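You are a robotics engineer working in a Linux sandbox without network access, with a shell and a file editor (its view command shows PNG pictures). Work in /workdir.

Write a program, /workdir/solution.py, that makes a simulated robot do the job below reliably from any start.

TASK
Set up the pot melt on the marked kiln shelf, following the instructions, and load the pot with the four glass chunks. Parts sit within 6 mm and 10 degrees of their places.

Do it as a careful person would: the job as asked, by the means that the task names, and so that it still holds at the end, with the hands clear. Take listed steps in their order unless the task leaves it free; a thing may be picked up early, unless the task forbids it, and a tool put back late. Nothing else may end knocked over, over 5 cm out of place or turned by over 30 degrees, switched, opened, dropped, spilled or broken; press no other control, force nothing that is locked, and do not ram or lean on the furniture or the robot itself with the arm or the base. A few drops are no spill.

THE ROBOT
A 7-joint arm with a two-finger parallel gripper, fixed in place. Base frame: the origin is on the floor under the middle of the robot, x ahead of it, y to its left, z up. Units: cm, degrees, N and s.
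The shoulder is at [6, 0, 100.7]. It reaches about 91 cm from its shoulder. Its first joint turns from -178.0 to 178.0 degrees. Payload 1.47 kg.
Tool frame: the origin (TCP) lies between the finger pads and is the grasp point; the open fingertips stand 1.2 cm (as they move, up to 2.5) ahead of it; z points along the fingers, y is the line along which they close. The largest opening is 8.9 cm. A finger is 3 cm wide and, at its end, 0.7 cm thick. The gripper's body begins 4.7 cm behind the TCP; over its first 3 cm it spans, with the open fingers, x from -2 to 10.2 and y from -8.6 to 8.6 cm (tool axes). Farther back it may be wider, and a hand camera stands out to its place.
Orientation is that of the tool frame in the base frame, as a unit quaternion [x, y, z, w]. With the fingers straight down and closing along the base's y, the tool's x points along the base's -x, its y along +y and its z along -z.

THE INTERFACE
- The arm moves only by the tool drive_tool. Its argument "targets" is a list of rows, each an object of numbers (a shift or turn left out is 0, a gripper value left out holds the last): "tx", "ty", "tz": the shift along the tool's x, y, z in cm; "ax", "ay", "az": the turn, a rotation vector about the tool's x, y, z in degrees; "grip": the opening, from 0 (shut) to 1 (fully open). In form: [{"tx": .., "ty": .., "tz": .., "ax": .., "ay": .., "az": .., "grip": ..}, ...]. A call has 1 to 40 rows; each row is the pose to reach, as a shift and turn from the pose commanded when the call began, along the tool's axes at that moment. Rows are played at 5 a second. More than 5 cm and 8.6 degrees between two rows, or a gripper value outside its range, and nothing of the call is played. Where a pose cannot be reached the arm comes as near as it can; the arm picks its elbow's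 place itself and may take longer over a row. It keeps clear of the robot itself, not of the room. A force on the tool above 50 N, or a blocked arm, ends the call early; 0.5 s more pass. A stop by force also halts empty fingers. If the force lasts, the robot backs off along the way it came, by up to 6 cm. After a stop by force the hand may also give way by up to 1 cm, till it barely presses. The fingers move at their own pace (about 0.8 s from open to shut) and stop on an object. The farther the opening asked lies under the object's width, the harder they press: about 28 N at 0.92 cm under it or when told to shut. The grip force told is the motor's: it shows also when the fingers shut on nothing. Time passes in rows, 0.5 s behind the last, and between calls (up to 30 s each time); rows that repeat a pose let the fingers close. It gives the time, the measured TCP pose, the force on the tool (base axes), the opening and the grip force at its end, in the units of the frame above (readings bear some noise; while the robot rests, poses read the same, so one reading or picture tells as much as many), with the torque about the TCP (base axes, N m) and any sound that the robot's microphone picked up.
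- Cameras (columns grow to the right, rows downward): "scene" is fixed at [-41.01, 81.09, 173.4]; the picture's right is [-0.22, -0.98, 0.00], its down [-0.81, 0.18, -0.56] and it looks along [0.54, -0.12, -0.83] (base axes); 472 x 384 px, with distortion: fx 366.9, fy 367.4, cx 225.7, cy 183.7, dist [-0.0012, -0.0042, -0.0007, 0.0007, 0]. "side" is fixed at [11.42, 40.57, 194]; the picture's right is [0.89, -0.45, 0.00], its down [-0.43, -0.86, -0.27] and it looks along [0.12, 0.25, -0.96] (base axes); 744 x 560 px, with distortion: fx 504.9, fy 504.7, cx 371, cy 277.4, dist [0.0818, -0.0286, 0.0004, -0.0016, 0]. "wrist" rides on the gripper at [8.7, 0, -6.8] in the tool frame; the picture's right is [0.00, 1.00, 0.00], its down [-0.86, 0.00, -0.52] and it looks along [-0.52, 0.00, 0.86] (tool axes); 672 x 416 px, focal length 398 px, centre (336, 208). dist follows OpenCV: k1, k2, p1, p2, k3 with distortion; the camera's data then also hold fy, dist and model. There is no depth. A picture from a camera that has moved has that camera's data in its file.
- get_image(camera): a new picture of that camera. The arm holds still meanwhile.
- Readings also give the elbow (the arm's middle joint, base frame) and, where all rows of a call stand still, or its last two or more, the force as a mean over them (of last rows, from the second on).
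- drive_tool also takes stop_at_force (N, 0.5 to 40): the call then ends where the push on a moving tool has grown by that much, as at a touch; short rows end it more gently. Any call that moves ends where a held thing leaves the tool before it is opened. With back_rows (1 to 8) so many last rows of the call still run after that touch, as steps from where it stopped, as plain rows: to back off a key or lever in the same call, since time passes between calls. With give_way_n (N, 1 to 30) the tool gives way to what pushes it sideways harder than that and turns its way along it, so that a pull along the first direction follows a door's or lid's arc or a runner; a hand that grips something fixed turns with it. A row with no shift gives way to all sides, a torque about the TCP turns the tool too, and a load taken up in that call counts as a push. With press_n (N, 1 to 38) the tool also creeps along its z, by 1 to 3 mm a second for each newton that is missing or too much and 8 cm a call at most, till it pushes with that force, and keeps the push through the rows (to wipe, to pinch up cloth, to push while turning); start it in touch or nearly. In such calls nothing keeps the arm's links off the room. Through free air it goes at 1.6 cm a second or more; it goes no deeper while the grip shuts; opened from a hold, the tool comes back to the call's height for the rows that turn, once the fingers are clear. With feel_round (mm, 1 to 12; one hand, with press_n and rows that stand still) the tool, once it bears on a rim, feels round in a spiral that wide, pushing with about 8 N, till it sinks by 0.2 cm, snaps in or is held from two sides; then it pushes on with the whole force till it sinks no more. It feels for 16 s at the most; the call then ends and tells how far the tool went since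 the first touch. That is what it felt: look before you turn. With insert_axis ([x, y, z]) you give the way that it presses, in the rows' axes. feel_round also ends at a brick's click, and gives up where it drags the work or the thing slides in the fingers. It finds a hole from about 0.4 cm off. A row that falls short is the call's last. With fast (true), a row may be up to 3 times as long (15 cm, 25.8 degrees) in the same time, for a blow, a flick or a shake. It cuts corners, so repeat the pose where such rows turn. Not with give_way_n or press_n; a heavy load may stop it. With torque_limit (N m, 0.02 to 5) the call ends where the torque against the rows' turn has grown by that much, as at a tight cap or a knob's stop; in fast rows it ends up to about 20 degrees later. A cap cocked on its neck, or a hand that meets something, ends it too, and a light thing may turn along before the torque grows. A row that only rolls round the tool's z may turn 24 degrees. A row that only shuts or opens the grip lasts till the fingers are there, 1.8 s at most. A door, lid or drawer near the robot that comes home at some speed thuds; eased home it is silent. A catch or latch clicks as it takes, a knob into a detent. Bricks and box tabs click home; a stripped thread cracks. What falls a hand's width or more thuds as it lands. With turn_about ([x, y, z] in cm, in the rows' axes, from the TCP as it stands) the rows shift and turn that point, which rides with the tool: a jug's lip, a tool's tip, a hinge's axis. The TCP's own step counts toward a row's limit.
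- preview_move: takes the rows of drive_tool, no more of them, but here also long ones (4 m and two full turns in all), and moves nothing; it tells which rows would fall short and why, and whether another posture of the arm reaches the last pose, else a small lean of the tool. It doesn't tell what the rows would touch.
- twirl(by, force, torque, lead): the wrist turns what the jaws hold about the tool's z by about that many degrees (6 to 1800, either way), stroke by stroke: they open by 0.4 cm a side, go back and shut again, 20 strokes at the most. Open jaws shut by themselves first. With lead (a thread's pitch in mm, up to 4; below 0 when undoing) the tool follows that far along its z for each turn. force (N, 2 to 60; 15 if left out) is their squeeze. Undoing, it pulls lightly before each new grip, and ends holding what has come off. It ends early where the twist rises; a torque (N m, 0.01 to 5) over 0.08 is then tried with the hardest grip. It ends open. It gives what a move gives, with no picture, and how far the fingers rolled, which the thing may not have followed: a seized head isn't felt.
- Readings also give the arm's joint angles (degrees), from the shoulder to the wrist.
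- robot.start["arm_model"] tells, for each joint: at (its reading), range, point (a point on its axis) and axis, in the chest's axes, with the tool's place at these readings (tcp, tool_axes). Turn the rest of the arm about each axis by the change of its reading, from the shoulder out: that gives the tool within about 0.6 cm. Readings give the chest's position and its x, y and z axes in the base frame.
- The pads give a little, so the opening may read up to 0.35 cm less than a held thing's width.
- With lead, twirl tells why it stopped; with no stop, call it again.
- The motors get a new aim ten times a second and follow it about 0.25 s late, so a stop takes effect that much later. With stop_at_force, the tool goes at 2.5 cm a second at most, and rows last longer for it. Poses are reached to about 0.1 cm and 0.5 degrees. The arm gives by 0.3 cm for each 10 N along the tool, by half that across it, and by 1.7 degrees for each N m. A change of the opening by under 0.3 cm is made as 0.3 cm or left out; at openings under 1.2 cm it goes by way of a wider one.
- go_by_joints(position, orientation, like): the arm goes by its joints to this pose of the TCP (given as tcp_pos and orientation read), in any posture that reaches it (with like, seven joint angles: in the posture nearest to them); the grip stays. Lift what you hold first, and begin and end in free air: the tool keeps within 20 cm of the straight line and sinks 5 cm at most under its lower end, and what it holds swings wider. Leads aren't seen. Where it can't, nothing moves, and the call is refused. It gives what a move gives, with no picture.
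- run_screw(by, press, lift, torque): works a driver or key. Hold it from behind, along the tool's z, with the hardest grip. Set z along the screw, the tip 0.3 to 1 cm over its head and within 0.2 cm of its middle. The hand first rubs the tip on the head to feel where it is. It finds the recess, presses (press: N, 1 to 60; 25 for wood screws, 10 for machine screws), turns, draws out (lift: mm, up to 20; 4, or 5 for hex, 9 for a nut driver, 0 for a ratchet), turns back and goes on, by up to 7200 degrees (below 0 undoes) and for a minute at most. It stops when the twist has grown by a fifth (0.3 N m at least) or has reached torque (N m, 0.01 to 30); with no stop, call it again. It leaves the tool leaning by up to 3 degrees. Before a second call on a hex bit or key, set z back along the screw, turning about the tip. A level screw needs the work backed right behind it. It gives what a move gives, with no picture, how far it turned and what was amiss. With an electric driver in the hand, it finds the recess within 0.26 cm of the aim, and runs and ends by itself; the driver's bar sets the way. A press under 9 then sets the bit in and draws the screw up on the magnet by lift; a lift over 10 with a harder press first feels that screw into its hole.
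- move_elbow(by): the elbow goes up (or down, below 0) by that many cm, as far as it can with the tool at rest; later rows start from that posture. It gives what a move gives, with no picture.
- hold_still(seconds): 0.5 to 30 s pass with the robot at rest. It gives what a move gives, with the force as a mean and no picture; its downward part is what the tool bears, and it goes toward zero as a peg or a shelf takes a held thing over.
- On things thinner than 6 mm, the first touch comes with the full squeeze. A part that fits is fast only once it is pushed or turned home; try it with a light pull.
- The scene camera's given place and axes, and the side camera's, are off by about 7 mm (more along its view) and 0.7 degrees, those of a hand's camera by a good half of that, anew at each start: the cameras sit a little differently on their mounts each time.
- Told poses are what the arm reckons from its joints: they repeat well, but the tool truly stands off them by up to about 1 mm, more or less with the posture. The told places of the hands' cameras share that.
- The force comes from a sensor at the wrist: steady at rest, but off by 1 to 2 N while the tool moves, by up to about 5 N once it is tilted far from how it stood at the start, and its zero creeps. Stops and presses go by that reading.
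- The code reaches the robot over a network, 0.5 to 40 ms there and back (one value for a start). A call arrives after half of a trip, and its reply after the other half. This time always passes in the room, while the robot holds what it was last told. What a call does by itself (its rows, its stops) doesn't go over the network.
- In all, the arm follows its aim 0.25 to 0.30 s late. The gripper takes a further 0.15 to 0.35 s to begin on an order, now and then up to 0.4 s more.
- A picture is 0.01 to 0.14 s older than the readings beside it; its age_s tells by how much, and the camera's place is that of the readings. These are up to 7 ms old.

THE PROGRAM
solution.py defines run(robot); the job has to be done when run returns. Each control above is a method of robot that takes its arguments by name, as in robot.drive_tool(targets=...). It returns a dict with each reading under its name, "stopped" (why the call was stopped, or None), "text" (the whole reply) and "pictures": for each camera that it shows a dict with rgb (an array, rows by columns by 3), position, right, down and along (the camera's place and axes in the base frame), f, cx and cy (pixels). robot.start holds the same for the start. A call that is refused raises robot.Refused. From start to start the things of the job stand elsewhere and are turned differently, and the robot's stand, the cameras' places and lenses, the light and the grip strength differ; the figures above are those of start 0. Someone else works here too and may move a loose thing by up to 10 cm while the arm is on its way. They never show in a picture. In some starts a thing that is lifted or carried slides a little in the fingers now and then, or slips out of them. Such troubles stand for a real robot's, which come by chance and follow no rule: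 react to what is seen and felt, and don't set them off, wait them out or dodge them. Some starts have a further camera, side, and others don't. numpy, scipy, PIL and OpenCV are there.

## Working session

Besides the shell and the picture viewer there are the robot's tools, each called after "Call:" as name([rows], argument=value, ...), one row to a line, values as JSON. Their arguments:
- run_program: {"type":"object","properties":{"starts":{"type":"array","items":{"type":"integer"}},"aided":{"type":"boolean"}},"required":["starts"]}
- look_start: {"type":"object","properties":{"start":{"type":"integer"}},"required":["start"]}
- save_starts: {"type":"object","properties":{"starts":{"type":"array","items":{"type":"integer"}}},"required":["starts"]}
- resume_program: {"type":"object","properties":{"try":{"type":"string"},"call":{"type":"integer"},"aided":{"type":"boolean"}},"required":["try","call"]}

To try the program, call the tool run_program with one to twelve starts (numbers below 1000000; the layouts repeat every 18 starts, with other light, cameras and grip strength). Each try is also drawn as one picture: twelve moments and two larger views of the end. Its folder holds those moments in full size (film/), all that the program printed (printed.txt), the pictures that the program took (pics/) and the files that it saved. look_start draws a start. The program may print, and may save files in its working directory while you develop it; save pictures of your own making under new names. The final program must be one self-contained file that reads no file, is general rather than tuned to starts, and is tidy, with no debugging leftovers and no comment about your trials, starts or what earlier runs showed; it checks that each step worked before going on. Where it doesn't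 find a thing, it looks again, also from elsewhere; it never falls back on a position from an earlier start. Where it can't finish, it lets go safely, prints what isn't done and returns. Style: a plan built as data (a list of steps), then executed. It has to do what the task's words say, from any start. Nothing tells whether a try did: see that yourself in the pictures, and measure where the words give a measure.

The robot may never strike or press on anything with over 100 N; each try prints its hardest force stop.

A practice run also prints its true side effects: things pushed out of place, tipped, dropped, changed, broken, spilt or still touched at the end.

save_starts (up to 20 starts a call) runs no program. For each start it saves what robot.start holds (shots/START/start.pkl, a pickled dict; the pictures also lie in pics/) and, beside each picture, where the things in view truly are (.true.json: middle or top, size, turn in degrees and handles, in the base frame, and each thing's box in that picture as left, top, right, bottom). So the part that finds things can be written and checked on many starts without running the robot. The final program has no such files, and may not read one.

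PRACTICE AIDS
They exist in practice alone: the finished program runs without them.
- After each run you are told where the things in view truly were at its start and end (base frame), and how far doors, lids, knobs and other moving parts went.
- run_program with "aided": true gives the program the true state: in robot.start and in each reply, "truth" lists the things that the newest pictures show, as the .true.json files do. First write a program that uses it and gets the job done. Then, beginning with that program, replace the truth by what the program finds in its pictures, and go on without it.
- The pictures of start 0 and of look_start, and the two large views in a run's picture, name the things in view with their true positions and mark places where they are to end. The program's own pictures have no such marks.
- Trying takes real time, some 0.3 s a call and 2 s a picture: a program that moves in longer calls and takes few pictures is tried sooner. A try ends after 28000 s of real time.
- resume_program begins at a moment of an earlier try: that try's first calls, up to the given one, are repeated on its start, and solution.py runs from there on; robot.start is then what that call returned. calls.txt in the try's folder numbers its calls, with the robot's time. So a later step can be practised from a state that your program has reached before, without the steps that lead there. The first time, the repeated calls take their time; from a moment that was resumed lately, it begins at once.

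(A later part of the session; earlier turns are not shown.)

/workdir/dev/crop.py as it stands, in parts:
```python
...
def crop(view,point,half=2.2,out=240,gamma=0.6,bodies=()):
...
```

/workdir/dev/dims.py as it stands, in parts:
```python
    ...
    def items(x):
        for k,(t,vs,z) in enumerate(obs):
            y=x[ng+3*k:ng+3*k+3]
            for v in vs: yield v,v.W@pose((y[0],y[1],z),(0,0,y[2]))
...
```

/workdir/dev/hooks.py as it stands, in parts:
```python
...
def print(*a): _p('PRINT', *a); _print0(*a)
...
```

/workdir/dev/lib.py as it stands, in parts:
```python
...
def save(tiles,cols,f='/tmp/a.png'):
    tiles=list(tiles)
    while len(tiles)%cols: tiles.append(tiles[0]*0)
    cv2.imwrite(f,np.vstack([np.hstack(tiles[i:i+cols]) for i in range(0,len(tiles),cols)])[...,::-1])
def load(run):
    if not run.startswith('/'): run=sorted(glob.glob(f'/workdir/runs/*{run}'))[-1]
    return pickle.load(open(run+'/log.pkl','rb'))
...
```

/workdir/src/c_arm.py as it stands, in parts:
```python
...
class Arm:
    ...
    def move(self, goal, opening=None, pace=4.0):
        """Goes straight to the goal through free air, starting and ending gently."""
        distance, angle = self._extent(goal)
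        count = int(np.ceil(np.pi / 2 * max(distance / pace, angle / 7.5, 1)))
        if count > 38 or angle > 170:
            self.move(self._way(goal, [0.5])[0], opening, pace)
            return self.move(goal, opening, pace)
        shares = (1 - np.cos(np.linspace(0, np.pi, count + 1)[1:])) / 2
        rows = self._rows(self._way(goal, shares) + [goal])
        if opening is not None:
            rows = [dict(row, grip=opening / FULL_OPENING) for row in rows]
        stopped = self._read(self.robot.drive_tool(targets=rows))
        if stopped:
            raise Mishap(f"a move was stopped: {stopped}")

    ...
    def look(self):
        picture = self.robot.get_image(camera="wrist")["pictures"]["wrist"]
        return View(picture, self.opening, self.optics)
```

Call:
run_program(starts=[115,116,117,118,119,120,121,122,123,124,125,128])

```text
start 115: the program ran to its end; ended at 635 s after 363 calls; force stops 0; side effects: none; picture: runs/026_start115/film.png
truly, at the start (base frame, cm): marked kiln shelf middle [51.4, 40.4, 69.2], turned -39.0 degrees; steel ring middle [28.5, 44.9, 69.6], turned -38.0 degrees; notched kiln post middle [17.5, 49.6, 71.0], turned -22.0 degrees; notched kiln post middle [14.1, 63.8, 71.0], turned -21.0 degrees; notched kiln post middle [27.7, 57.1, 71.0], turned -60.0 degrees; notched kiln post middle [24.8, 65.6, 71.0], turned -69.0 degrees; ceramic bar middle [59.6, 28.8, 69.1], turned 40.0 degrees; ceramic bar middle [62.9, 23.8, 69.1], turned 47.0 degrees; clay melt pot middle [72.8, 21.1, 71.3], turned -54.0 degrees; blue glass chunk middle [57.1, 11.1, 69.5], turned -76.0 degrees; white glass chunk middle [63.1, 8.8, 69.4], turned -28.0 degrees; green glass chunk middle [63.3, 15.8, 69.5],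 turned -46.0 degrees; yellow glass chunk middle [45.0, 20.5, 69.5], turned 30.0 degrees; glass kiln plug middle [45.9, 59.8, 79.5], turned -45.0 degrees
truly, at the end (base frame, cm): marked kiln shelf middle [51.4, 40.4, 69.2], turned -39.0 degrees; steel ring middle [51.5, 40.3, 71.0], turned -63.0 degrees; notched kiln post middle [47.7, 47.2, 72.4], turned -39.0 degrees; notched kiln post middle [44.0, 42.7, 72.4], turned -39.0 degrees; notched kiln post middle [58.8, 38.1, 72.4], turned -39.0 degrees; notched kiln post middle [55.1, 33.6, 72.4], turned -39.0 degrees; ceramic bar middle [49.6, 38.2, 74.7], turned -39.0 degrees; ceramic bar middle [53.2, 42.8, 74.7], turned -39.0 degrees; clay melt pot middle [51.5, 40.5, 77.5], turned -63.0 degrees; blue glass chunk middle [53.6, 41.0, 76.9], turned -54.0 degrees; white glass chunk middle [51.7, 42.8, 76.8], turned -134.0 degrees; green glass chunk middle [51.5, 38.9, 76.9], turned -41.0 degrees; yellow glass chunk middle [49.7, 40.4, 76.9], turned 141.0 degrees; glass kiln plug middle [45.9, 59.8, 79.5], turned -45.0 degrees; leaflet middle [76.4, 48.1, 81.8], turned -45.0 degrees; glass rod middle [56.1, 82.6, 86.8], turned -45.0 degrees
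truly, parts that move: program dial turns from 0 (shut) to 240 (open) degrees: 0 at the start, 0 to 0 on the way, 0 at the end; kiln power switch turns from 0 (shut) to 24 (open) degrees: 0 at the start, 0 to 0 on the way, 0 at the end
Putting a post on the far left square: the post was not where it had been.
The pot melt is set up and loaded.

start 116: the program ran to its end; ended at 591 s after 359 calls; force stops 0; side effects: none; picture: runs/026_start116/film.png
truly, at the start (base frame, cm): marked kiln shelf middle [47.5, 44.5, 69.2], turned -47.0 degrees; steel ring middle [30.9, 54.7, 69.6], turned -40.0 degrees; notched kiln post middle [18.4, 55.5, 71.0], turned -29.0 degrees; notched kiln post middle [12.7, 59.0, 71.0], turned -52.0 degrees; notched kiln post middle [20.2, 62.1, 71.0], turned -15.0 degrees; notched kiln post middle [19.9, 70.2, 71.0], turned -78.0 degrees; ceramic bar middle [58.1, 37.8, 69.1], turned -134.0 degrees; ceramic bar middle [61.0, 34.7, 69.1], turned 52.0 degrees; clay melt pot middle [73.5, 27.5, 71.3], turned -82.0 degrees; blue glass chunk middle [63.5, 20.0, 69.5], turned -52.0 degrees; white glass chunk middle [54.3, 20.9, 69.4], turned -54.0 degrees; green glass chunk middle [59.7, 23.0, 69.5], turned -14.0 degrees; yellow glass chunk middle [49.9, 26.1, 69.5], turned 68.0 degrees; glass kiln plug middle [45.9, 66.8, 79.5], turned -45.0 degrees
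truly, at the end (base frame, cm): marked kiln shelf middle [47.5, 44.5, 69.2], turned -47.0 degrees; steel ring middle [47.6, 44.6, 71.0], turned -102.0 degrees; notched kiln post middle [54.6, 41.2, 72.4], turned -47.0 degrees; notched kiln post middle [40.6, 47.7, 72.4], turned -47.0 degrees; notched kiln post middle [44.8, 51.7, 72.4], turned -47.0 degrees; notched kiln post middle [50.2, 37.3, 72.4], turned -47.0 degrees; ceramic bar middle [45.5, 42.4, 74.7], turned -47.0 degrees; ceramic bar middle [49.7, 46.5, 74.7], turned 133.0 degrees; clay melt pot middle [47.6, 44.5, 77.5], turned -100.0 degrees; blue glass chunk middle [49.7, 45.3, 76.9], turned -39.0 degrees; white glass chunk middle [47.4, 46.3, 76.8], turned -45.0 degrees; green glass chunk middle [47.9, 42.6, 76.9], turned 38.0 degrees; yellow glass chunk middle [45.7, 44.6, 76.9], turned -139.0 degrees; glass kiln plug middle [45.9, 66.8, 79.5], turned -45.0 degrees; leaflet middle [77.6, 60.6, 81.8], turned -50.0 degrees; glass rod middle [56.1, 89.7, 86.8], turned -45.0 degrees
truly, parts that move: program dial turns from 0 (shut) to 240 (open) degrees: 0 at the start, 0 to 0 on the way, 0 at the end; kiln power switch turns from 0 (shut) to 24 (open) degrees: 0 at the start, 0 to 0 on the way, 0 at the end
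Putting a bar in the far notches: the bar was not where it had been.
The pot melt is set up and loaded.

start 117: the program ran to its end; ended at 636 s after 353 calls; force stops 0; side effects: none; picture: runs/026_start117/film.png
truly, at the start (base frame, cm): marked kiln shelf middle [48.0, 42.0, 69.2], turned -46.0 degrees; steel ring middle [24.2, 48.6, 69.6], turned -7.0 degrees; notched kiln post middle [14.6, 54.7, 71.0], turned -53.0 degrees; notched kiln post middle [9.1, 57.6, 71.0], turned -17.0 degrees; notched kiln post middle [32.4, 59.5, 71.0], turned -13.0 degrees; notched kiln post middle [29.0, 67.4, 71.0], turned -20.0 degrees; ceramic bar middle [55.2, 32.5, 69.1], turned 45.0 degrees; ceramic bar middle [55.3, 26.3, 69.1], turned 42.0 degrees; clay melt pot middle [66.3, 24.3, 71.3], turned 31.0 degrees; blue glass chunk middle [52.1, 13.2, 69.5], turned -32.0 degrees; white glass chunk middle [61.5, 13.8, 69.4], turned -83.0 degrees; green glass chunk middle [58.1, 17.3, 69.5], turned -42.0 degrees; yellow glass chunk middle [39.4, 31.2, 69.5], turned -139.0 degrees; glass kiln plug middle [42.4, 63.3, 79.5], turned -45.0 degrees
truly, at the end (base frame, cm): marked kiln shelf middle [48.0, 42.0, 69.2], turned -46.0 degrees; steel ring middle [48.1, 42.0, 71.0], turned -23.0 degrees; notched kiln post middle [55.1, 38.7, 72.4], turned 134.0 degrees; notched kiln post middle [41.0, 45.2, 72.4], turned -46.0 degrees; notched kiln post middle [45.1, 49.3, 72.4], turned -46.0 degrees; notched kiln post middle [50.9, 34.8, 72.4], turned -46.0 degrees; ceramic bar middle [46.0, 40.0, 74.7], turned 134.0 degrees; ceramic bar middle [50.1, 44.1, 74.7], turned 133.0 degrees; clay melt pot middle [48.1, 42.1, 77.5], turned 13.0 degrees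; blue glass chunk middle [50.2, 42.1, 76.9], turned -51.0 degrees; white glass chunk middle [48.9, 44.4, 77.2], turned -60.0 degrees; green glass chunk middle [48.1, 40.4, 76.9], turned 136.0 degrees; yellow glass chunk middle [46.3, 42.0, 76.9], turned -45.0 degrees; glass kiln plug middle [42.4, 63.3, 79.5], turned -45.0 degrees; leaflet middle [69.8, 59.6, 81.8], turned -45.0 degrees; glass rod middle [52.6, 86.2, 86.8], turned -45.0 degrees
truly, parts that move: program dial turns from 0 (shut) to 240 (open) degrees: 0 at the start, 0 to 0 on the way, 0 at the end; kiln power switch turns from 0 (shut) to 24 (open) degrees: 0 at the start, 0 to 0 on the way, 0 at the end
The pot melt is set up and loaded.

start 118: the program ran to its end; ended at 655 s after 386 calls; force stops 0; side effects: none; picture: runs/026_start118/film.png
truly, at the start (base frame, cm): marked kiln shelf middle [36.4, 33.0, 69.2], turned 131.0 degrees; steel ring middle [19.1, 44.0, 69.6], turned -35.0 degrees; notched kiln post middle [5.5, 46.0, 71.0], turned -38.0 degrees; notched kiln post middle [2.0, 54.7, 71.0], turned -61.0 degrees; notched kiln post middle [7.2, 52.2, 71.0], turned -35.0 degrees; notched kiln post middle [19.7, 57.9, 71.0], turned -77.0 degrees; ceramic bar middle [44.2, 22.3, 69.1], turned 49.0 degrees; ceramic bar middle [49.7, 21.7, 69.1], turned 40.0 degrees; clay melt pot middle [60.4, 17.7, 71.3], turned -82.0 degrees; blue glass chunk middle [45.9, 7.7, 69.5], turned -59.0 degrees; white glass chunk middle [41.7, 12.4, 69.4], turned -24.0 degrees; green glass chunk middle [49.2, 13.7, 69.5], turned -33.0 degrees; yellow glass chunk middle [36.3, 13.6, 69.5], turned 137.0 degrees; glass kiln plug middle [35.3, 56.2, 79.5], turned -45.0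 degrees; glass kiln cord middle [19.2, 65.6, 69.7]; glass rod middle [42.1, 79.7, 85.9], turned -45.0 degrees
truly, at the end (base frame, cm): marked kiln shelf middle [36.4, 33.0, 69.2], turned 131.0 degrees; steel ring middle [36.3, 33.1, 71.0], turned -85.0 degrees; notched kiln post middle [33.9, 40.5, 72.4], turned -49.0 degrees; notched kiln post middle [29.4, 36.6, 72.4], turned -49.0 degrees; notched kiln post middle [43.2, 29.5, 72.4], turned 131.0 degrees; notched kiln post middle [38.8, 25.7, 72.4], turned -49.0 degrees; ceramic bar middle [34.1, 31.1, 74.7], turned 131.0 degrees; ceramic bar middle [38.5, 35.0, 74.7], turned 130.0 degrees; clay melt pot middle [36.4, 33.1, 77.5], turned -100.0 degrees; blue glass chunk middle [39.1, 32.5, 77.0], turned 156.0 degrees; white glass chunk middle [37.1, 34.7, 76.8], turned 56.0 degrees; green glass chunk middle [36.6, 31.6, 76.9], turned 42.0 degrees; yellow glass chunk middle [34.6, 33.4, 76.9], turned -144.0 degrees; glass kiln plug middle [35.3, 56.2, 79.5], turned -45.0 degrees; leaflet middle [68.4, 47.8, 81.8], turned -42.0 degrees; glass rod middle [45.5, 79.1, 86.8], turned -45.0 degrees
truly, parts that move: program dial turns from 0 (shut) to 240 (open) degrees: 0 at the start, 0 to 0 on the way, 0 at the end; kiln power switch turns from 0 (shut) to 24 (open) degrees: 0 at the start, 0 to 0 on the way, 0 at the end
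Putting the pot on the bars: the pot met something above its place.
The pot melt is set up and loaded.

start 119: the program ran to its end; ended at 550 s after 334 calls; force stops 0; side effects: none; picture: runs/026_start119/film.png
truly, at the start (base frame, cm): marked kiln shelf middle [52.3, 49.5, 69.2], turned -45.0 degrees; steel ring middle [31.9, 53.8, 69.6], turned -39.0 degrees; notched kiln post middle [19.6, 60.1, 71.0], turned -26.0 degrees; notched kiln post middle [23.8, 63.4, 71.0], turned -69.0 degrees; notched kiln post middle [29.4, 64.8, 71.0], turned -41.0 degrees; notched kiln post middle [34.1, 67.3, 71.0], turned -51.0 degrees; ceramic bar middle [57.3, 34.6, 69.1], turned -130.0 degrees; ceramic bar middle [65.4, 36.4, 69.1], turned 45.0 degrees; clay melt pot middle [74.9, 33.2, 71.3], turned -19.0 degrees; blue glass chunk middle [55.9, 24.6, 69.5], turned -63.0 degrees; white glass chunk middle [62.8, 20.3, 69.4], turned -76.0 degrees; green glass chunk middle [67.0, 22.9, 69.5], turned -10.0 degrees; yellow glass chunk middle [46.7, 37.4, 69.5], turned -78.0 degrees
truly, at the end (base frame, cm): marked kiln shelf middle [52.3, 49.5, 69.2], turned -45.0 degrees; steel ring middle [52.2, 49.6, 71.0], turned -84.0 degrees; notched kiln post middle [59.5, 46.6, 72.4], turned -45.0 degrees; notched kiln post middle [45.1, 52.7, 72.4], turned -45.0 degrees; notched kiln post middle [49.3, 56.7, 72.4], turned -45.0 degrees; notched kiln post middle [55.4, 42.4, 72.4], turned -45.0 degrees; ceramic bar middle [50.2, 47.6, 74.7], turned -44.0 degrees; ceramic bar middle [54.3, 51.7, 74.7], turned 135.0 degrees; clay melt pot middle [52.4, 49.6, 77.5], turned -51.0 degrees; blue glass chunk middle [53.8, 50.0, 76.9], turned 40.0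 degrees; white glass chunk middle [52.5, 52.0, 76.8], turned -134.0 degrees; green glass chunk middle [52.7, 47.0, 76.9], turned 139.0 degrees; yellow glass chunk middle [50.8, 49.3, 76.9], turned 46.0 degrees; glass kiln plug middle [49.4, 70.4, 79.5], turned -45.0 degrees; leaflet middle [78.4, 61.9, 81.8], turned -53.0 degrees; glass rod middle [59.6, 93.2, 86.8], turned -45.0 degrees
truly, parts that move: kiln power switch turns from 0 (shut) to 24 (open) degrees: 0 at the start, 0 to 0 on the way, 0 at the end; program dial turns from 0 (shut) to 240 (open) degrees: 0 at the start, 0 to 0 on the way, 0 at the end
The pot melt is set up and loaded.

start 120: the program ran to its end; ended at 624 s after 357 calls; force stops 0; side effects: none; picture: runs/026_start120/film.png
truly, at the start (base frame, cm): marked kiln shelf middle [45.2, 42.2, 69.2], turned -40.0 degrees; steel ring middle [32.1, 57.0, 69.6], turned 69.0 degrees; notched kiln post middle [16.7, 55.0, 71.0], turned -36.0 degrees; notched kiln post middle [8.7, 61.6, 71.0], turned -42.0 degrees; notched kiln post middle [22.1, 63.7, 71.0], turned -47.0 degrees; notched kiln post middle [19.6, 49.8, 71.0], turned -72.0 degrees; ceramic bar middle [54.6, 31.8, 69.1], turned 43.0 degrees; ceramic bar middle [60.6, 30.3, 69.1], turned 45.0 degrees; clay melt pot middle [69.1, 20.9, 71.3], turned 35.0 degrees; blue glass chunk middle [62.1, 15.5, 69.5], turned -61.0 degrees; white glass chunk middle [57.1, 12.8, 69.4], turned -21.0 degrees; green glass chunk middle [43.8, 22.7, 69.5], turned -14.0 degrees; yellow glass chunk middle [46.1, 16.7, 69.5], turned -177.0 degrees; glass kiln plug middle [42.4, 63.3, 79.5], turned -45.0 degrees
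truly, at the end (base frame, cm): marked kiln shelf middle [45.2, 42.2, 69.2], turned -40.0 degrees; steel ring middle [45.2, 42.2, 71.0], turned 14.0 degrees; notched kiln post middle [52.7, 39.7, 72.4], turned -40.0 degrees; notched kiln post middle [37.9, 44.6, 72.4], turned -40.0 degrees; notched kiln post middle [49.0, 35.4, 72.4], turned -40.0 degrees; notched kiln post middle [41.6, 49.1, 72.4], turned -40.0 degrees; ceramic bar middle [43.5, 39.9, 74.7], turned -39.0 degrees; ceramic bar middle [47.2, 44.2, 74.7], turned -40.0 degrees; clay melt pot middle [45.2, 42.1, 77.5], turned 24.0 degrees; blue glass chunk middle [47.3, 42.6, 76.9], turned -41.0 degrees; white glass chunk middle [44.7, 43.8, 76.8], turned -40.0 degrees; green glass chunk middle [45.7, 40.2, 76.9], turned 49.0 degrees; yellow glass chunk middle [43.4, 41.9, 76.9], turned -46.0 degrees; glass kiln plug middle [42.4, 63.3, 79.5], turned -45.0 degrees; leaflet middle [74.3, 57.5, 81.8], turned -43.0 degrees; glass rod middle [52.5, 86.2, 86.8], turned -45.0 degrees
truly, parts that move: program dial turns from 0 (shut) to 240 (open) degrees: 0 at the start, 0 to 0 on the way, 0 at the end; kiln power switch turns from 0 (shut) to 24 (open) degrees: 0 at the start, 0 to 0 on the way, 0 at the end
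The pot melt is set up and loaded.

start 121: the program ran to its end; ended at 659 s after 384 calls; force stops 0; side effects: none; picture: runs/026_start121/film.png
truly, at the start (base frame, cm): marked kiln shelf middle [50.7, 45.6, 69.2], turned -42.0 degrees; steel ring middle [36.5, 59.9, 69.6], turned 157.0 degrees; notched kiln post middle [27.1, 52.7, 71.0], turned -45.0 degrees; notched kiln post middle [13.1, 64.4, 71.0], turned -14.0 degrees; notched kiln post middle [21.7, 51.5, 71.0], turned -75.0 degrees; notched kiln post middle [22.1, 67.6, 71.0], turned -23.0 degrees; ceramic bar middle [38.9, 34.5, 69.1], turned -67.0 degrees; ceramic bar middle [55.7, 29.7, 69.1], turned 51.0 degrees; clay melt pot middle [72.5, 27.7, 71.3], turned 73.0 degrees; blue glass chunk middle [54.6, 18.7, 69.5], turned -49.0 degrees; white glass chunk middle [59.5, 14.9, 69.4], turned -32.0 degrees; green glass chunk middle [63.5, 21.2, 69.5], turned -18.0 degrees; yellow glass chunk middle [60.0, 25.8, 69.5], turned 99.0 degrees; glass kiln plug middle [45.9, 66.8, 79.5], turned -45.0 degrees; glass kiln cord middle [29.8, 76.2, 69.7]
truly, at the end (base frame, cm): marked kiln shelf middle [50.7, 45.6, 69.2], turned -42.0 degrees; steel ring middle [50.8, 45.8, 71.0], turned -155.0 degrees; notched kiln post middle [58.1, 43.0, 72.4], turned -42.0 degrees; notched kiln post middle [43.6, 48.4, 72.4], turned -42.0 degrees; notched kiln post middle [47.4, 52.7, 72.4], turned -42.0 degrees; notched kiln post middle [54.2, 38.7, 72.4], turned -42.0 degrees; ceramic bar middle [52.6, 48.0, 74.7], turned 138.0 degrees; ceramic bar middle [48.8, 43.8, 74.7], turned -42.0 degrees; clay melt pot middle [50.8, 45.9, 77.5], turned 47.0 degrees; blue glass chunk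 middle [53.0, 46.4, 76.9], turned -42.0 degrees; white glass chunk middle [50.5, 47.7, 76.8], turned -42.0 degrees; green glass chunk middle [51.9, 43.4, 76.9], turned 138.0 degrees; yellow glass chunk middle [49.1, 45.9, 76.9], turned -135.0 degrees; glass kiln plug middle [45.9, 66.8, 79.5], turned -45.0 degrees; leaflet middle [75.8, 57.9, 81.8], turned -55.0 degrees; glass rod middle [56.1, 89.7, 86.8], turned -45.0 degrees
truly, parts that move: program dial turns from 0 (shut) to 240 (open) degrees: 0 at the start, 0 to 0 on the way, 0 at the end; kiln power switch turns from 0 (shut) to 24 (open) degrees: 0 at the start, 0 to 0 on the way, 0 at the end
Putting a post on the far right square: the post was not where it had been.
A yellow chunk is not seen where it was; looking for it.
A green chunk is no longer seen in its place.
The pot melt is set up and loaded.

start 122: the program ran to its end; ended at 554 s after 335 calls; force stops 0; side effects: none; picture: runs/026_start122/film.png
truly, at the start (base frame, cm): marked kiln shelf middle [57.0, 46.5, 69.2], turned -57.0 degrees; steel ring middle [32.6, 49.3, 69.6], turned -36.0 degrees; notched kiln post middle [31.6, 71.4, 71.0], turned -34.0 degrees; notched kiln post middle [17.1, 60.4, 71.0], turned -50.0 degrees; notched kiln post middle [36.8, 69.4, 71.0], turned -82.0 degrees; notched kiln post middle [39.2, 63.1, 71.0], turned -33.0 degrees; ceramic bar middle [63.9, 31.1, 69.1], turned 46.0 degrees; ceramic bar middle [70.0, 32.6, 69.1], turned 44.0 degrees; clay melt pot middle [79.7, 28.6, 71.3], turned -49.0 degrees; blue glass chunk middle [62.7, 17.0, 69.5], turned -67.0 degrees; white glass chunk middle [68.6, 12.7, 69.4], turned -71.0 degrees; green glass chunk middle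 [72.1, 24.4, 69.5], turned -72.0 degrees; yellow glass chunk middle [43.9, 38.5, 69.5], turned -106.0 degrees; glass kiln plug middle [53.0, 66.8, 79.5], turned -45.0 degrees; glass kiln cord middle [36.9, 76.3, 69.7]
truly, at the end (base frame, cm): marked kiln shelf middle [57.0, 46.5, 69.2], turned -57.0 degrees; steel ring middle [57.1, 46.5, 71.0], turned -47.0 degrees; notched kiln post middle [58.6, 38.9, 72.4], turned -57.0 degrees; notched kiln post middle [63.4, 42.1, 72.4], turned -57.0 degrees; notched kiln post middle [50.6, 51.0, 72.4], turned -57.0 degrees; notched kiln post middle [55.5, 54.2, 72.4], turned -57.0 degrees; ceramic bar middle [54.6, 45.0, 74.7], turned 123.0 degrees; ceramic bar middle [59.4, 48.1, 74.7], turned 123.0 degrees; clay melt pot middle [56.9, 46.5, 77.5], turned -62.0 degrees; blue glass chunk middle [58.1, 46.4, 76.9], turned 26.0 degrees; white glass chunk middle [57.1, 48.4, 76.8], turned -155.0 degrees; green glass chunk middle [56.6, 43.9, 76.9], turned 118.0 degrees; yellow glass chunk middle [55.1, 46.6, 76.9], turned -143.0 degrees; glass kiln plug middle [53.0, 66.8, 79.5], turned -45.0 degrees; leaflet middle [84.0, 66.1, 81.8], turned -48.0 degrees; glass rod middle [63.1, 89.7, 86.8], turned -45.0 degrees
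truly, parts that move: program dial turns from 0 (shut) to 240 (open) degrees: 0 at the start, 0 to 0 on the way, 0 at the end; kiln stop button slides from 0 (shut) to 3 (open) mm: -0 at the start, -0 to -0 on the way, -0 at the end; kiln power switch turns from 0 (shut) to 24 (open) degrees: 0 at the start, 0 to 0 on the way, 0 at the end
The pot melt is set up and loaded.

start 123: the program ran to its end; ended at 646 s after 372 calls; force stops 0; side effects: none; picture: runs/026_start123/film.png
truly, at the start (base frame, cm): marked kiln shelf middle [48.1, 37.5, 69.2], turned -143.0 degrees; steel ring middle [30.0, 48.8, 69.6], turned -56.0 degrees; notched kiln post middle [21.0, 43.8, 71.0], turned -77.0 degrees; notched kiln post middle [9.2, 54.9, 71.0], turned -66.0 degrees; notched kiln post middle [19.1, 38.9, 71.0], turned -35.0 degrees; notched kiln post middle [15.6, 49.1, 71.0], turned -19.0 degrees; ceramic bar middle [53.3, 22.8, 69.1], turned -138.0 degrees; ceramic bar middle [58.3, 22.3, 69.1], turned 45.0 degrees; clay melt pot middle [68.4, 18.4, 71.3], turned 97.0 degrees; blue glass chunk middle [53.5, 12.3, 69.5], turned -83.0 degrees; white glass chunk middle [51.4, 6.7, 69.4], turned -49.0 degrees; green glass chunk middle [57.4, 14.9, 69.5], turned -38.0 degrees; yellow glass chunk middle [32.2, 33.8, 69.5], turned -115.0 degrees
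truly, at the end (base frame, cm): marked kiln shelf middle [48.1, 37.5, 69.2], turned -143.0 degrees; steel ring middle [48.1, 37.5, 71.0], turned -19.0 degrees; notched kiln post middle [44.1, 30.9, 72.4], turned -143.0 degrees; notched kiln post middle [55.6, 39.6, 72.4], turned 37.0 degrees; notched kiln post middle [52.2, 44.2, 72.4], turned -144.0 degrees; notched kiln post middle [40.6, 35.6, 72.4], turned -144.0 degrees; ceramic bar middle [46.3, 39.9, 74.7], turned -143.0 degrees; ceramic bar middle [49.7, 35.2, 74.7], turned 37.0 degrees; clay melt pot middle [48.1, 37.6, 77.5], turned 89.0 degrees; blue glass chunk middle [47.2, 40.1, 77.0], turned -166.0 degrees; white glass chunk middle [45.8, 38.2, 76.8], turned -50.0 degrees; green glass chunk middle [50.6, 38.2, 76.9], turned -145.0 degrees; yellow glass chunk middle [48.1, 36.0, 76.9], turned 126.0 degrees; glass kiln plug middle [42.4, 56.2, 79.5], turned -45.0 degrees; leaflet middle [75.2, 51.7, 81.8], turned -38.0 degrees; glass rod middle [52.5, 79.1, 86.8], turned -45.0 degrees
truly, parts that move: program dial turns from 0 (shut) to 240 (open) degrees: 0 at the start, 0 to 0 on the way, 0 at the end; kiln stop button slides from 0 (shut) to 3 (open) mm: -0 at the start, -0 to -0 on the way, -0 at the end; kiln power switch turns from 0 (shut) to 24 (open) degrees: 0 at the start, 0 to 0 on the way, 0 at the end
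Putting a post on the far left square: the post was not where it had been.
The pot melt is set up and loaded.

start 124: the program ran to its end; ended at 752 s after 413 calls; force stops 0; side effects: none; picture: runs/026_start124/film.png
truly, at the start (base frame, cm): marked kiln shelf middle [49.6, 41.2, 69.2], turned -39.0 degrees; steel ring middle [26.4, 42.8, 69.6], turned 132.0 degrees; notched kiln post middle [18.9, 53.1, 71.0], turned -66.0 degrees; notched kiln post middle [10.8, 59.6, 71.0], turned -20.0 degrees; notched kiln post middle [23.7, 58.9, 71.0], turned -42.0 degrees; notched kiln post middle [28.5, 55.8, 71.0], turned -39.0 degrees; ceramic bar middle [61.2, 32.4, 69.1], turned 57.0 degrees; ceramic bar middle [41.7, 23.6, 69.1], turned -57.0 degrees; clay melt pot middle [71.2, 21.4, 71.3], turned -61.0 degrees; blue glass chunk middle [63.5, 15.0, 69.5], turned -81.0 degrees; white glass chunk middle [67.3, 12.4, 69.4], turned -57.0 degrees; green glass chunk middle [51.8, 14.6, 69.5], turned -40.0 degrees; yellow glass chunk middle [51.5, 23.2, 69.5], turned -155.0 degrees
truly, at the end (base frame, cm): marked kiln shelf middle [49.6, 41.2, 69.2], turned -39.0 degrees; steel ring middle [49.6, 41.2, 71.0], turned 108.0 degrees; notched kiln post middle [45.8, 47.9, 72.4], turned 141.0 degrees; notched kiln post middle [53.4, 34.4, 72.4], turned -39.0 degrees; notched kiln post middle [42.2, 43.5, 72.4], turned -39.0 degrees; notched kiln post middle [57.0, 38.9, 72.4], turned 141.0 degrees; ceramic bar middle [47.8, 38.9, 74.7], turned -39.0 degrees; ceramic bar middle [51.3, 43.4, 74.7], turned 141.0 degrees; clay melt pot middle [49.4, 41.1, 77.5], turned -70.0 degrees; blue glass chunk middle [51.6, 42.0, 76.9], turned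 -48.0 degrees; white glass chunk middle [49.7, 43.7, 76.9], turned -31.0 degrees; green glass chunk middle [49.7, 39.7, 76.9], turned 139.0 degrees; yellow glass chunk middle [47.6, 41.1, 76.9], turned -39.0 degrees; glass kiln plug middle [45.9, 59.8, 79.5], turned -45.0 degrees; leaflet middle [77.7, 48.0, 81.8], turned -49.0 degrees; glass rod middle [56.1, 82.6, 86.8], turned -45.0 degrees
truly, parts that move: program dial turns from 0 (shut) to 240 (open) degrees: 0 at the start, 0 to 0 on the way, 0 at the end; kiln power switch turns from 0 (shut) to 24 (open) degrees: 0 at the start, 0 to 0 on the way, 0 at the end; kiln stop button slides from 0 (shut) to 3 (open) mm: -0 at the start, -0 to -0 on the way, -0 at the end
Putting a bar in the near notches: a move was stopped: stopped in row 5: the held thing left the tool; the commanded pose is now the measured one.
Putting a bar in the near notches: a move was stopped: stopped in row 6: the held thing left the tool; the commanded pose is now the measured one.
The pot melt is set up and loaded.

start 125: the program ran to its end; ended at 552 s after 332 calls; force stops 0; side effects: none; picture: runs/026_start125/film.png
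truly, at the start (base frame, cm): marked kiln shelf middle [41.9, 24.5, 69.2], turned 44.0 degrees; steel ring middle [24.0, 36.3, 69.6], turned -38.0 degrees; notched kiln post middle [14.3, 41.0, 71.0], turned -32.0 degrees; notched kiln post middle [8.2, 43.5, 71.0], turned -78.0 degrees; notched kiln post middle [30.0, 50.5, 71.0], turned -52.0 degrees; notched kiln post middle [20.3, 51.4, 71.0], turned -61.0 degrees; ceramic bar middle [54.2, 15.7, 69.1], turned 48.0 degrees; ceramic bar middle [58.3, 15.2, 69.1], turned 45.0 degrees; clay melt pot middle [67.9, 12.0, 71.3], turned -121.0 degrees; blue glass chunk middle [55.4, 1.4, 69.5], turned -57.0 degrees; white glass chunk middle [61.8, -0.3, 69.4], turned -65.0 degrees; green glass chunk middle [58.0, 7.9, 69.5], turned -27.0 degrees; yellow glass chunk middle [45.8, 5.8, 69.5], turned 111.0 degrees; glass kiln plug middle [42.4, 49.1, 79.5], turned -45.0 degrees; glass kiln cord middle [26.3, 58.6, 69.7]
truly, at the end (base frame, cm): marked kiln shelf middle [41.9, 24.5, 69.2], turned 44.0 degrees; steel ring middle [41.9, 24.5, 71.0], turned -54.0 degrees; notched kiln post middle [49.1, 27.4, 72.4], turned -136.0 degrees; notched kiln post middle [34.7, 21.7, 72.4], turned -136.0 degrees; notched kiln post middle [38.8, 17.5, 72.4], turned -136.0 degrees; notched kiln post middle [45.1, 31.5, 72.4], turned -136.0 degrees; ceramic bar middle [39.9, 26.7, 74.7], turned 44.0 degrees; ceramic bar middle [43.9, 22.4, 74.7], turned 44.0 degrees; clay melt pot middle [41.9, 24.5, 77.5], turned -151.0 degrees; blue glass chunk middle [41.9, 22.1, 77.1], turned -56.0 degrees; white glass chunk middle [43.3, 24.4, 76.8], turned 39.0 degrees; green glass chunk middle [40.5, 24.1, 76.9], turned -51.0 degrees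; yellow glass chunk middle [42.1, 26.3, 76.9], turned 131.0 degrees; glass kiln plug middle [42.4, 49.1, 79.5], turned -45.0 degrees; leaflet middle [71.9, 39.3, 81.8], turned -51.0 degrees
truly, parts that move: program dial turns from 0 (shut) to 240 (open) degrees: 0 at the start, 0 to 0 on the way, 0 at the end; kiln power switch turns from 0 (shut) to 24 (open) degrees: 0 at the start, 0 to 0 on the way, 0 at the end
The pot melt is set up and loaded.

start 128: the program ran to its end; ended at 571 s after 342 calls; force stops 0; side effects: none; picture: runs/026_start128/film.png
truly, at the start (base frame, cm): marked kiln shelf middle [46.6, 48.2, 69.2], turned -60.0 degrees; steel ring middle [9.2, 77.3, 69.6], turned 39.0 degrees; notched kiln post middle [34.7, 59.3, 71.0], turned -76.0 degrees; notched kiln post middle [17.7, 56.5, 71.0], turned -19.0 degrees; notched kiln post middle [27.4, 63.2, 71.0], turned -59.0 degrees; notched kiln post middle [26.1, 56.9, 71.0], turned -54.0 degrees; ceramic bar middle [61.8, 38.9, 69.1], turned 49.0 degrees; ceramic bar middle [63.1, 33.4, 69.1], turned 51.0 degrees; clay melt pot middle [70.1, 20.2, 71.3], turned 51.0 degrees; blue glass chunk middle [51.0, 23.8, 69.5], turned -69.0 degrees; white glass chunk middle [61.0, 15.8, 69.4], turned -64.0 degrees; green glass chunk middle [66.4, 29.3, 69.5], turned -25.0 degrees; yellow glass chunk middle [43.4, 29.6, 69.5], turned -16.0 degrees
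truly, at the end (base frame, cm): marked kiln shelf middle [46.6, 48.2, 69.2], turned -60.0 degrees; steel ring middle [46.6, 48.2, 71.0], turned 24.0 degrees; notched kiln post middle [47.7, 40.5, 72.4], turned -60.0 degrees; notched kiln post middle [45.6, 55.9, 72.4], turned -60.0 degrees; notched kiln post middle [40.6, 53.0, 72.4], turned -60.0 degrees; notched kiln post middle [52.8, 43.4, 72.4], turned -60.0 degrees; ceramic bar middle [49.3, 49.6, 74.7], turned 120.0 degrees; ceramic bar middle [44.2, 46.8, 74.7], turned 120.0 degrees; clay melt pot middle [46.8, 48.2, 77.5], turned 67.0 degrees; blue glass chunk middle [48.9, 47.7, 77.0], turned -2.0 degrees; white glass chunk middle [48.3, 50.3, 76.9], turned -136.0 degrees; green glass chunk middle [47.1, 46.4, 76.9], turned 38.0 degrees; yellow glass chunk middle [45.3, 48.5, 76.9], turned 33.0 degrees; glass kiln plug middle [45.9, 66.8, 79.5], turned -45.0 degrees; leaflet middle [79.0, 58.1, 81.8], turned -54.0 degrees; glass rod middle [56.1, 89.7, 86.8], turned -45.0 degrees
truly, parts that move: program dial turns from 0 (shut) to 240 (open) degrees: 0 at the start, 0 to 0 on the way, 0 at the end; kiln stop button slides from 0 (shut) to 3 (open) mm: -0 at the start, -0 to -0 on the way, -0 at the end; kiln power switch turns from 0 (shut) to 24 (open) degrees: 0 at the start, 0 to 0 on the way, 0 at the end
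The pot melt is set up and loaded.
```

```bash
cd /workdir && cat > /tmp/j26.py <<'E'
import numpy as np
R={ # shelf x y yaw | ring | posts | bars | pot | chunks (x y z)
115:((51.4,40.4,-39),(51.5,40.3),[(47.7,47.2,-39),(44.0,42.7,-39),(58.8,38.1,-39),(55.1,33.6,-39)],[(49.6,38.2,-39),(53.2,42.8,-39)],(51.5,40.5),[(53.6,41.0),(51.7,42.8),(51.5,38.9),(49.7,40.4)]),
116:((47.5,44.5,-47),(47.6,44.6),[(54.6,41.2,-47),(40.6,47.7,-47),(44.8,51.7,-47),(50.2,37.3,-47)],[(45.5,42.4,-47),(49.7,46.5,133)],(47.6,44.5),[(49.7,45.3),(47.4,46.3),(47.9,42.6),(45.7,44.6)]),
117:((48.0,42.0,-46),(48.1,42.0),[(55.1,38.7,134),(41.0,45.2,-46),(45.1,49.3,-46),(50.9,34.8,-46)],[(46.0,40.0,134),(50.1,44.1,133)],(48.1,42.1),[(50.2,42.1),(48.9,44.4),(48.1,40.4),(46.3,42.0)]),
118:((36.4,33.0,131),(36.3,33.1),[(33.9,40.5,-49),(29.4,36.6,-49),(43.2,29.5,131),(38.8,25.7,-49)],[(34.1,31.1,131),(38.5,35.0,130)],(36.4,33.1),[(39.1,32.5),(37.1,34.7),(36.6,31.6),(34.6,33.4)]),
119:((52.3,49.5,-45),(52.2,49.6),[(59.5,46.6,-45),(45.1,52.7,-45),(49.3,56.7,-45),(55.4,42.4,-45)],[(50.2,47.6,-44),(54.3,51.7,135)],(52.4,49.6),[(53.8,50.0),(52.5,52.0),(52.7,47.0),(50.8,49.3)]),
120:((45.2,42.2,-40),(45.2,42.2),[(52.7,39.7,-40),(37.9,44.6,-40),(49.0,35.4,-40),(41.6,49.1,-40)],[(43.5,39.9,-39),(47.2,44.2,-40)],(45.2,42.1),[(47.3,42.6),(44.7,43.8),(45.7,40.2),(43.4,41.9)]),
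121:((50.7,45.6,-42),(50.8,45.8),[(58.1,43.0,-42),(43.6,48.4,-42),(47.4,52.7,-42),(54.2,38.7,-42)],[(52.6,48.0,138),(48.8,43.8,-42)],(50.8,45.9),[(53.0,46.4),(50.5,47.7),(51.9,43.4),(49.1,45.9)]),
122:((57.0,46.5,-57),(57.1,46.5),[(58.6,38.9,-57),(63.4,42.1,-57),(50.6,51.0,-57),(55.5,54.2,-57)],[(54.6,45.0,123),(59.4,48.1,123)],(56.9,46.5),[(58.1,46.4),(57.1,48.4),(56.6,43.9),(55.1,46.6)]),
123:((48.1,37.5,-143),(48.1,37.5),[(44.1,30.9,-143),(55.6,39.6,37),(52.2,44.2,-144),(40.6,35.6,-144)],[(46.3,39.9,-143),(49.7,35.2,37)],(48.1,37.6),[(47.2,40.1),(45.8,38.2),(50.6,38.2),(48.1,36.0)]),
124:((49.6,41.2,-39),(49.6,41.2),[(45.8,47.9,141),(53.4,34.4,-39),(42.2,43.5,-39),(57.0,38.9,141)],[(47.8,38.9,-39),(51.3,43.4,141)],(49.4,41.1),[(51.6,42.0),(49.7,43.7),(49.7,39.7),(47.6,41.1)]),
125:((41.9,24.5,44),(41.9,24.5),[(49.1,27.4,-136),(34.7,21.7,-136),(38.8,17.5,-136),(45.1,31.5,-136)],[(39.9,26.7,44),(43.9,22.4,44)],(41.9,24.5),[(41.9,22.1),(43.3,24.4),(40.5,24.1),(42.1,26.3)]),
128:((46.6,48.2,-60),(46.6,48.2),[(47.7,40.5,-60),(45.6,55.9,-60),(40.6,53.0,-60),(52.8,43.4,-60)],[(49.3,49.6,120),(44.2,46.8,120)],(46.8,48.2),[(48.9,47.7),(48.3,50.3),(47.1,46.4),(45.3,48.5)])}
for n,(s,ring,posts,bars,pot,ch) in R.items():
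    a=np.radians(s[2]); M=np.array([[np.cos(a),np.sin(a)],[-np.sin(a),np.cos(a)]])
    L=lambda p:M@(np.array(p[:2])-s[:2]); e=lambda p,t:np.linalg.norm(np.abs(L(p))-t)
    ang=max(abs((p[2]-s[2]+90)%180-90) for p in posts+bars)
    print(n,'ring %.2f post %.2f bar %.2f pot %.2f ang %d chunk r max %.1f'%(e(ring,(0,0)),max(e(p,(7.2,2.9)) for p in posts),max(e(p,(0,2.9)) for p in bars),e(pot,(0,0)),ang,max(np.hypot(c[0]-pot[0],c[1]-pot[1]) for c in ch)))
E
python3 /tmp/j26.py; python3 - <<E
from PIL import Image, ImageDraw
import glob
W=Image.new('RGB',(360*4,290*3))
for i,d in enumerate(sorted(glob.glob('/workdir/runs/026_start*'))):
    f=sorted(glob.glob(d+'/pics/*_wrist.png'))[-1]
    im=Image.open(f).convert('RGB').crop((156,60,516,350)); ImageDraw.Draw(im).text((4,4),d[-3:],fill='yellow')
    W.paste(im,((i%4)*360,(i//4)*290))
W.save('/tmp/end26.png')
E
```

```text
115 ring 0.14 post 0.07 bar 0.15 pot 0.14 ang 0 chunk r max 2.3
116 ring 0.14 post 0.16 bar 0.17 pot 0.10 ang 0 chunk r max 2.2
117 ring 0.10 post 0.14 bar 0.09 pot 0.14 ang 1 chunk r max 2.4
118 ring 0.14 post 0.17 bar 0.13 pot 0.10 ang 1 chunk r max 2.8
119 ring 0.14 post 0.17 bar 0.16 pot 0.14 ang 1 chunk r max 2.6
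120 ring 0.00 post 0.16 bar 0.26 pot 0.10 ang 1 chunk r max 2.2
121 ring 0.22 post 0.24 bar 0.36 pot 0.32 ang 0 chunk r max 2.7
122 ring 0.10 post 0.11 bar 0.09 pot 0.10 ang 0 chunk r max 2.6
123 ring 0.00 post 0.12 bar 0.15 pot 0.10 ang 1 chunk r max 2.7
124 ring 0.00 post 0.09 bar 0.14 pot 0.22 ang 0 chunk r max 2.6
125 ring 0.00 post 0.12 bar 0.11 pot 0.00 ang 0 chunk r max 2.4
128 ring 0.00 post 0.11 bar 0.20 pot 0.20 ang 0 chunk r max 2.6
```

View /tmp/end26.png

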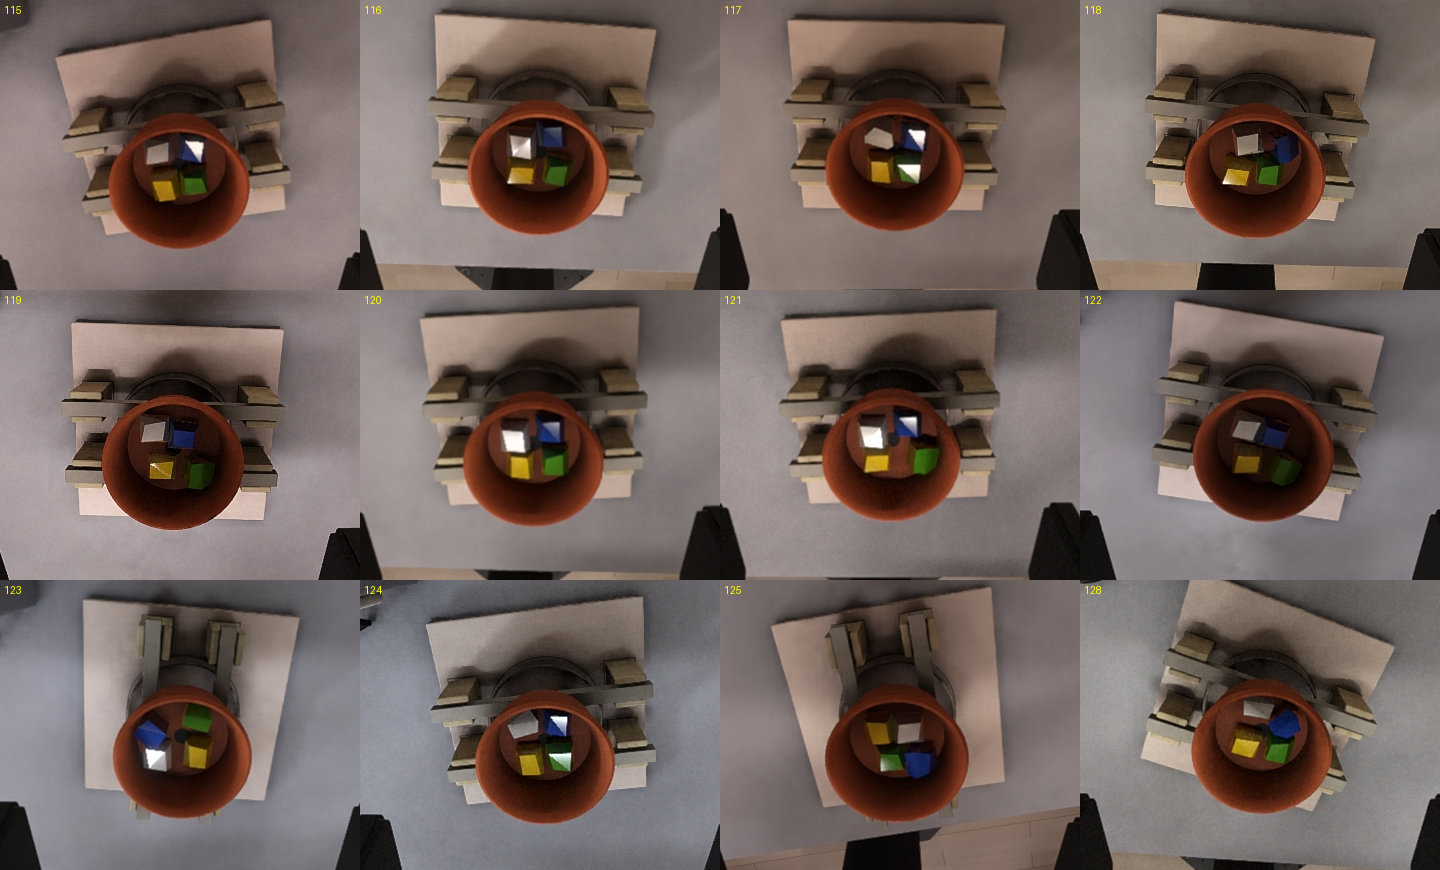

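```bash
cd /workdir && python3 - <<E
from PIL import Image, ImageDraw
import glob,json
for run,out,lo,hi in (('026_start124','/tmp/a.png',0,0),('026_start118','/tmp/b.png',0,0)):
    fs=sorted(glob.glob('runs/'+run+'/pics/*_wrist.json'))
    print(run,' '.join('%s:%.0f'%(f.split('/')[-1][:3],json.load(open(f))['position'][2]) for f in fs if 190<int(f.split('/')[-1][:3])<340))
E
awk 'NR>186 && NR<268' runs/026_start124/calls.txt | sed 's/drive_tool/d/;s/get_image/IMG/;s/ s / /' | tr '\n' ';'
```

```text
026_start124 193:88 197:108 201:83 204:78 207:81 211:88 213:85 222:91 226:108 230:83 233:78 236:81 241:110 244:112 246:98 248:98 250:98 253:108 256:106 258:105 260:108 264:87 267:82 274:110 276:112 278:98 280:98 282:98 285:108 288:106 290:105 292:108 296:87 299:82 302:85 307:92 309:89 318:95 321:108 324:87 328:80 331:83 334:91 336:88
026_start118 191:85 193:82 202:89 206:108 210:83 213:78 216:81 220:88 222:85 231:91 235:108 239:85 242:80 245:83 248:90 251:87 260:93 264:109 267:88 270:80 273:83 276:90 278:87 293:108 295:106 297:105 299:109 302:88 305:80 309:83 312:90 314:88 323:94 327:108 331:85 334:79 337:82
187 371.2 d;188 372.4 d;189 375.1 d;190 376.9 d;191 379.3 d;192 381.3 d;193 381.3 IMG;194 382.9 d;195 386.9 d;196 386.9 IMG;197 387.3 preview_move;198 389.9 d;199 391.7 d;200 391.7 IMG;201 393.3 d;202 395.5 d;203 395.5 IMG;204 397.4 d;205 399.1 d;206 399.1 IMG;207 400.8 d;208 402.2 d;209 404.2 d;210 406.8 d;211 406.8 IMG;212 409.1 d;213 409.1 IMG;214 414.4 d;215 414.4 IMG;216 421.6 d;217 421.6 IMG;218 425.6 d;219 425.6 IMG;220 426.9 d;221 429.1 d;222 429.1 IMG;223 433.1 d;224 433.2 IMG;225 437.0 d;226 437.0 IMG;227 439.2 d;228 439.3 IMG;229 439.7 preview_move;230 442.1 d;231 444.1 d;232 444.1 IMG;233 445.7 d;234 447.9 d;235 447.9 IMG;236 449.9 d;237 451.5 d;238 452.8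 d;239 455.4 d;240 457.6 d;241 457.6 IMG;242 460.1 d;243 460.1 IMG;244 465.4 d;245 465.4 IMG;246 472.6 d;247 472.6 IMG;248 476.6 d;249 476.6 IMG;250 477.9 d;251 480.1 d;252 480.1 IMG;253 484.1 d;254 484.1 IMG;255 488.0 d;256 488.0 IMG;257 490.3 d;258 490.3 IMG;259 490.7 preview_move;260 493.1 d;261 495.1 d;262 495.1 IMG;263 496.8 d;264 498.9 d;265 499.0 IMG;266 501.0 d;267 502.8 d;
```

```bash
cd /workdir && python3 - <<E
from PIL import Image, ImageDraw
items=[('124',n) for n in ('226','233','236','241','267','274')]+[('118',n) for n in ('273','276','278','293','312','323')]
W=Image.new('RGB',(420*3,260*4))
for i,(s,n) in enumerate(items):
    im=Image.open('runs/026_start%s/pics/%s_wrist.png'%(s,n)).convert('RGB').resize((420,260)); ImageDraw.Draw(im).text((4,4),s+' '+n,fill='yellow')
    W.paste(im,((i%3)*420,(i//3)*260))
W.save('/tmp/a.png')
E
```

```text
(no output)
```

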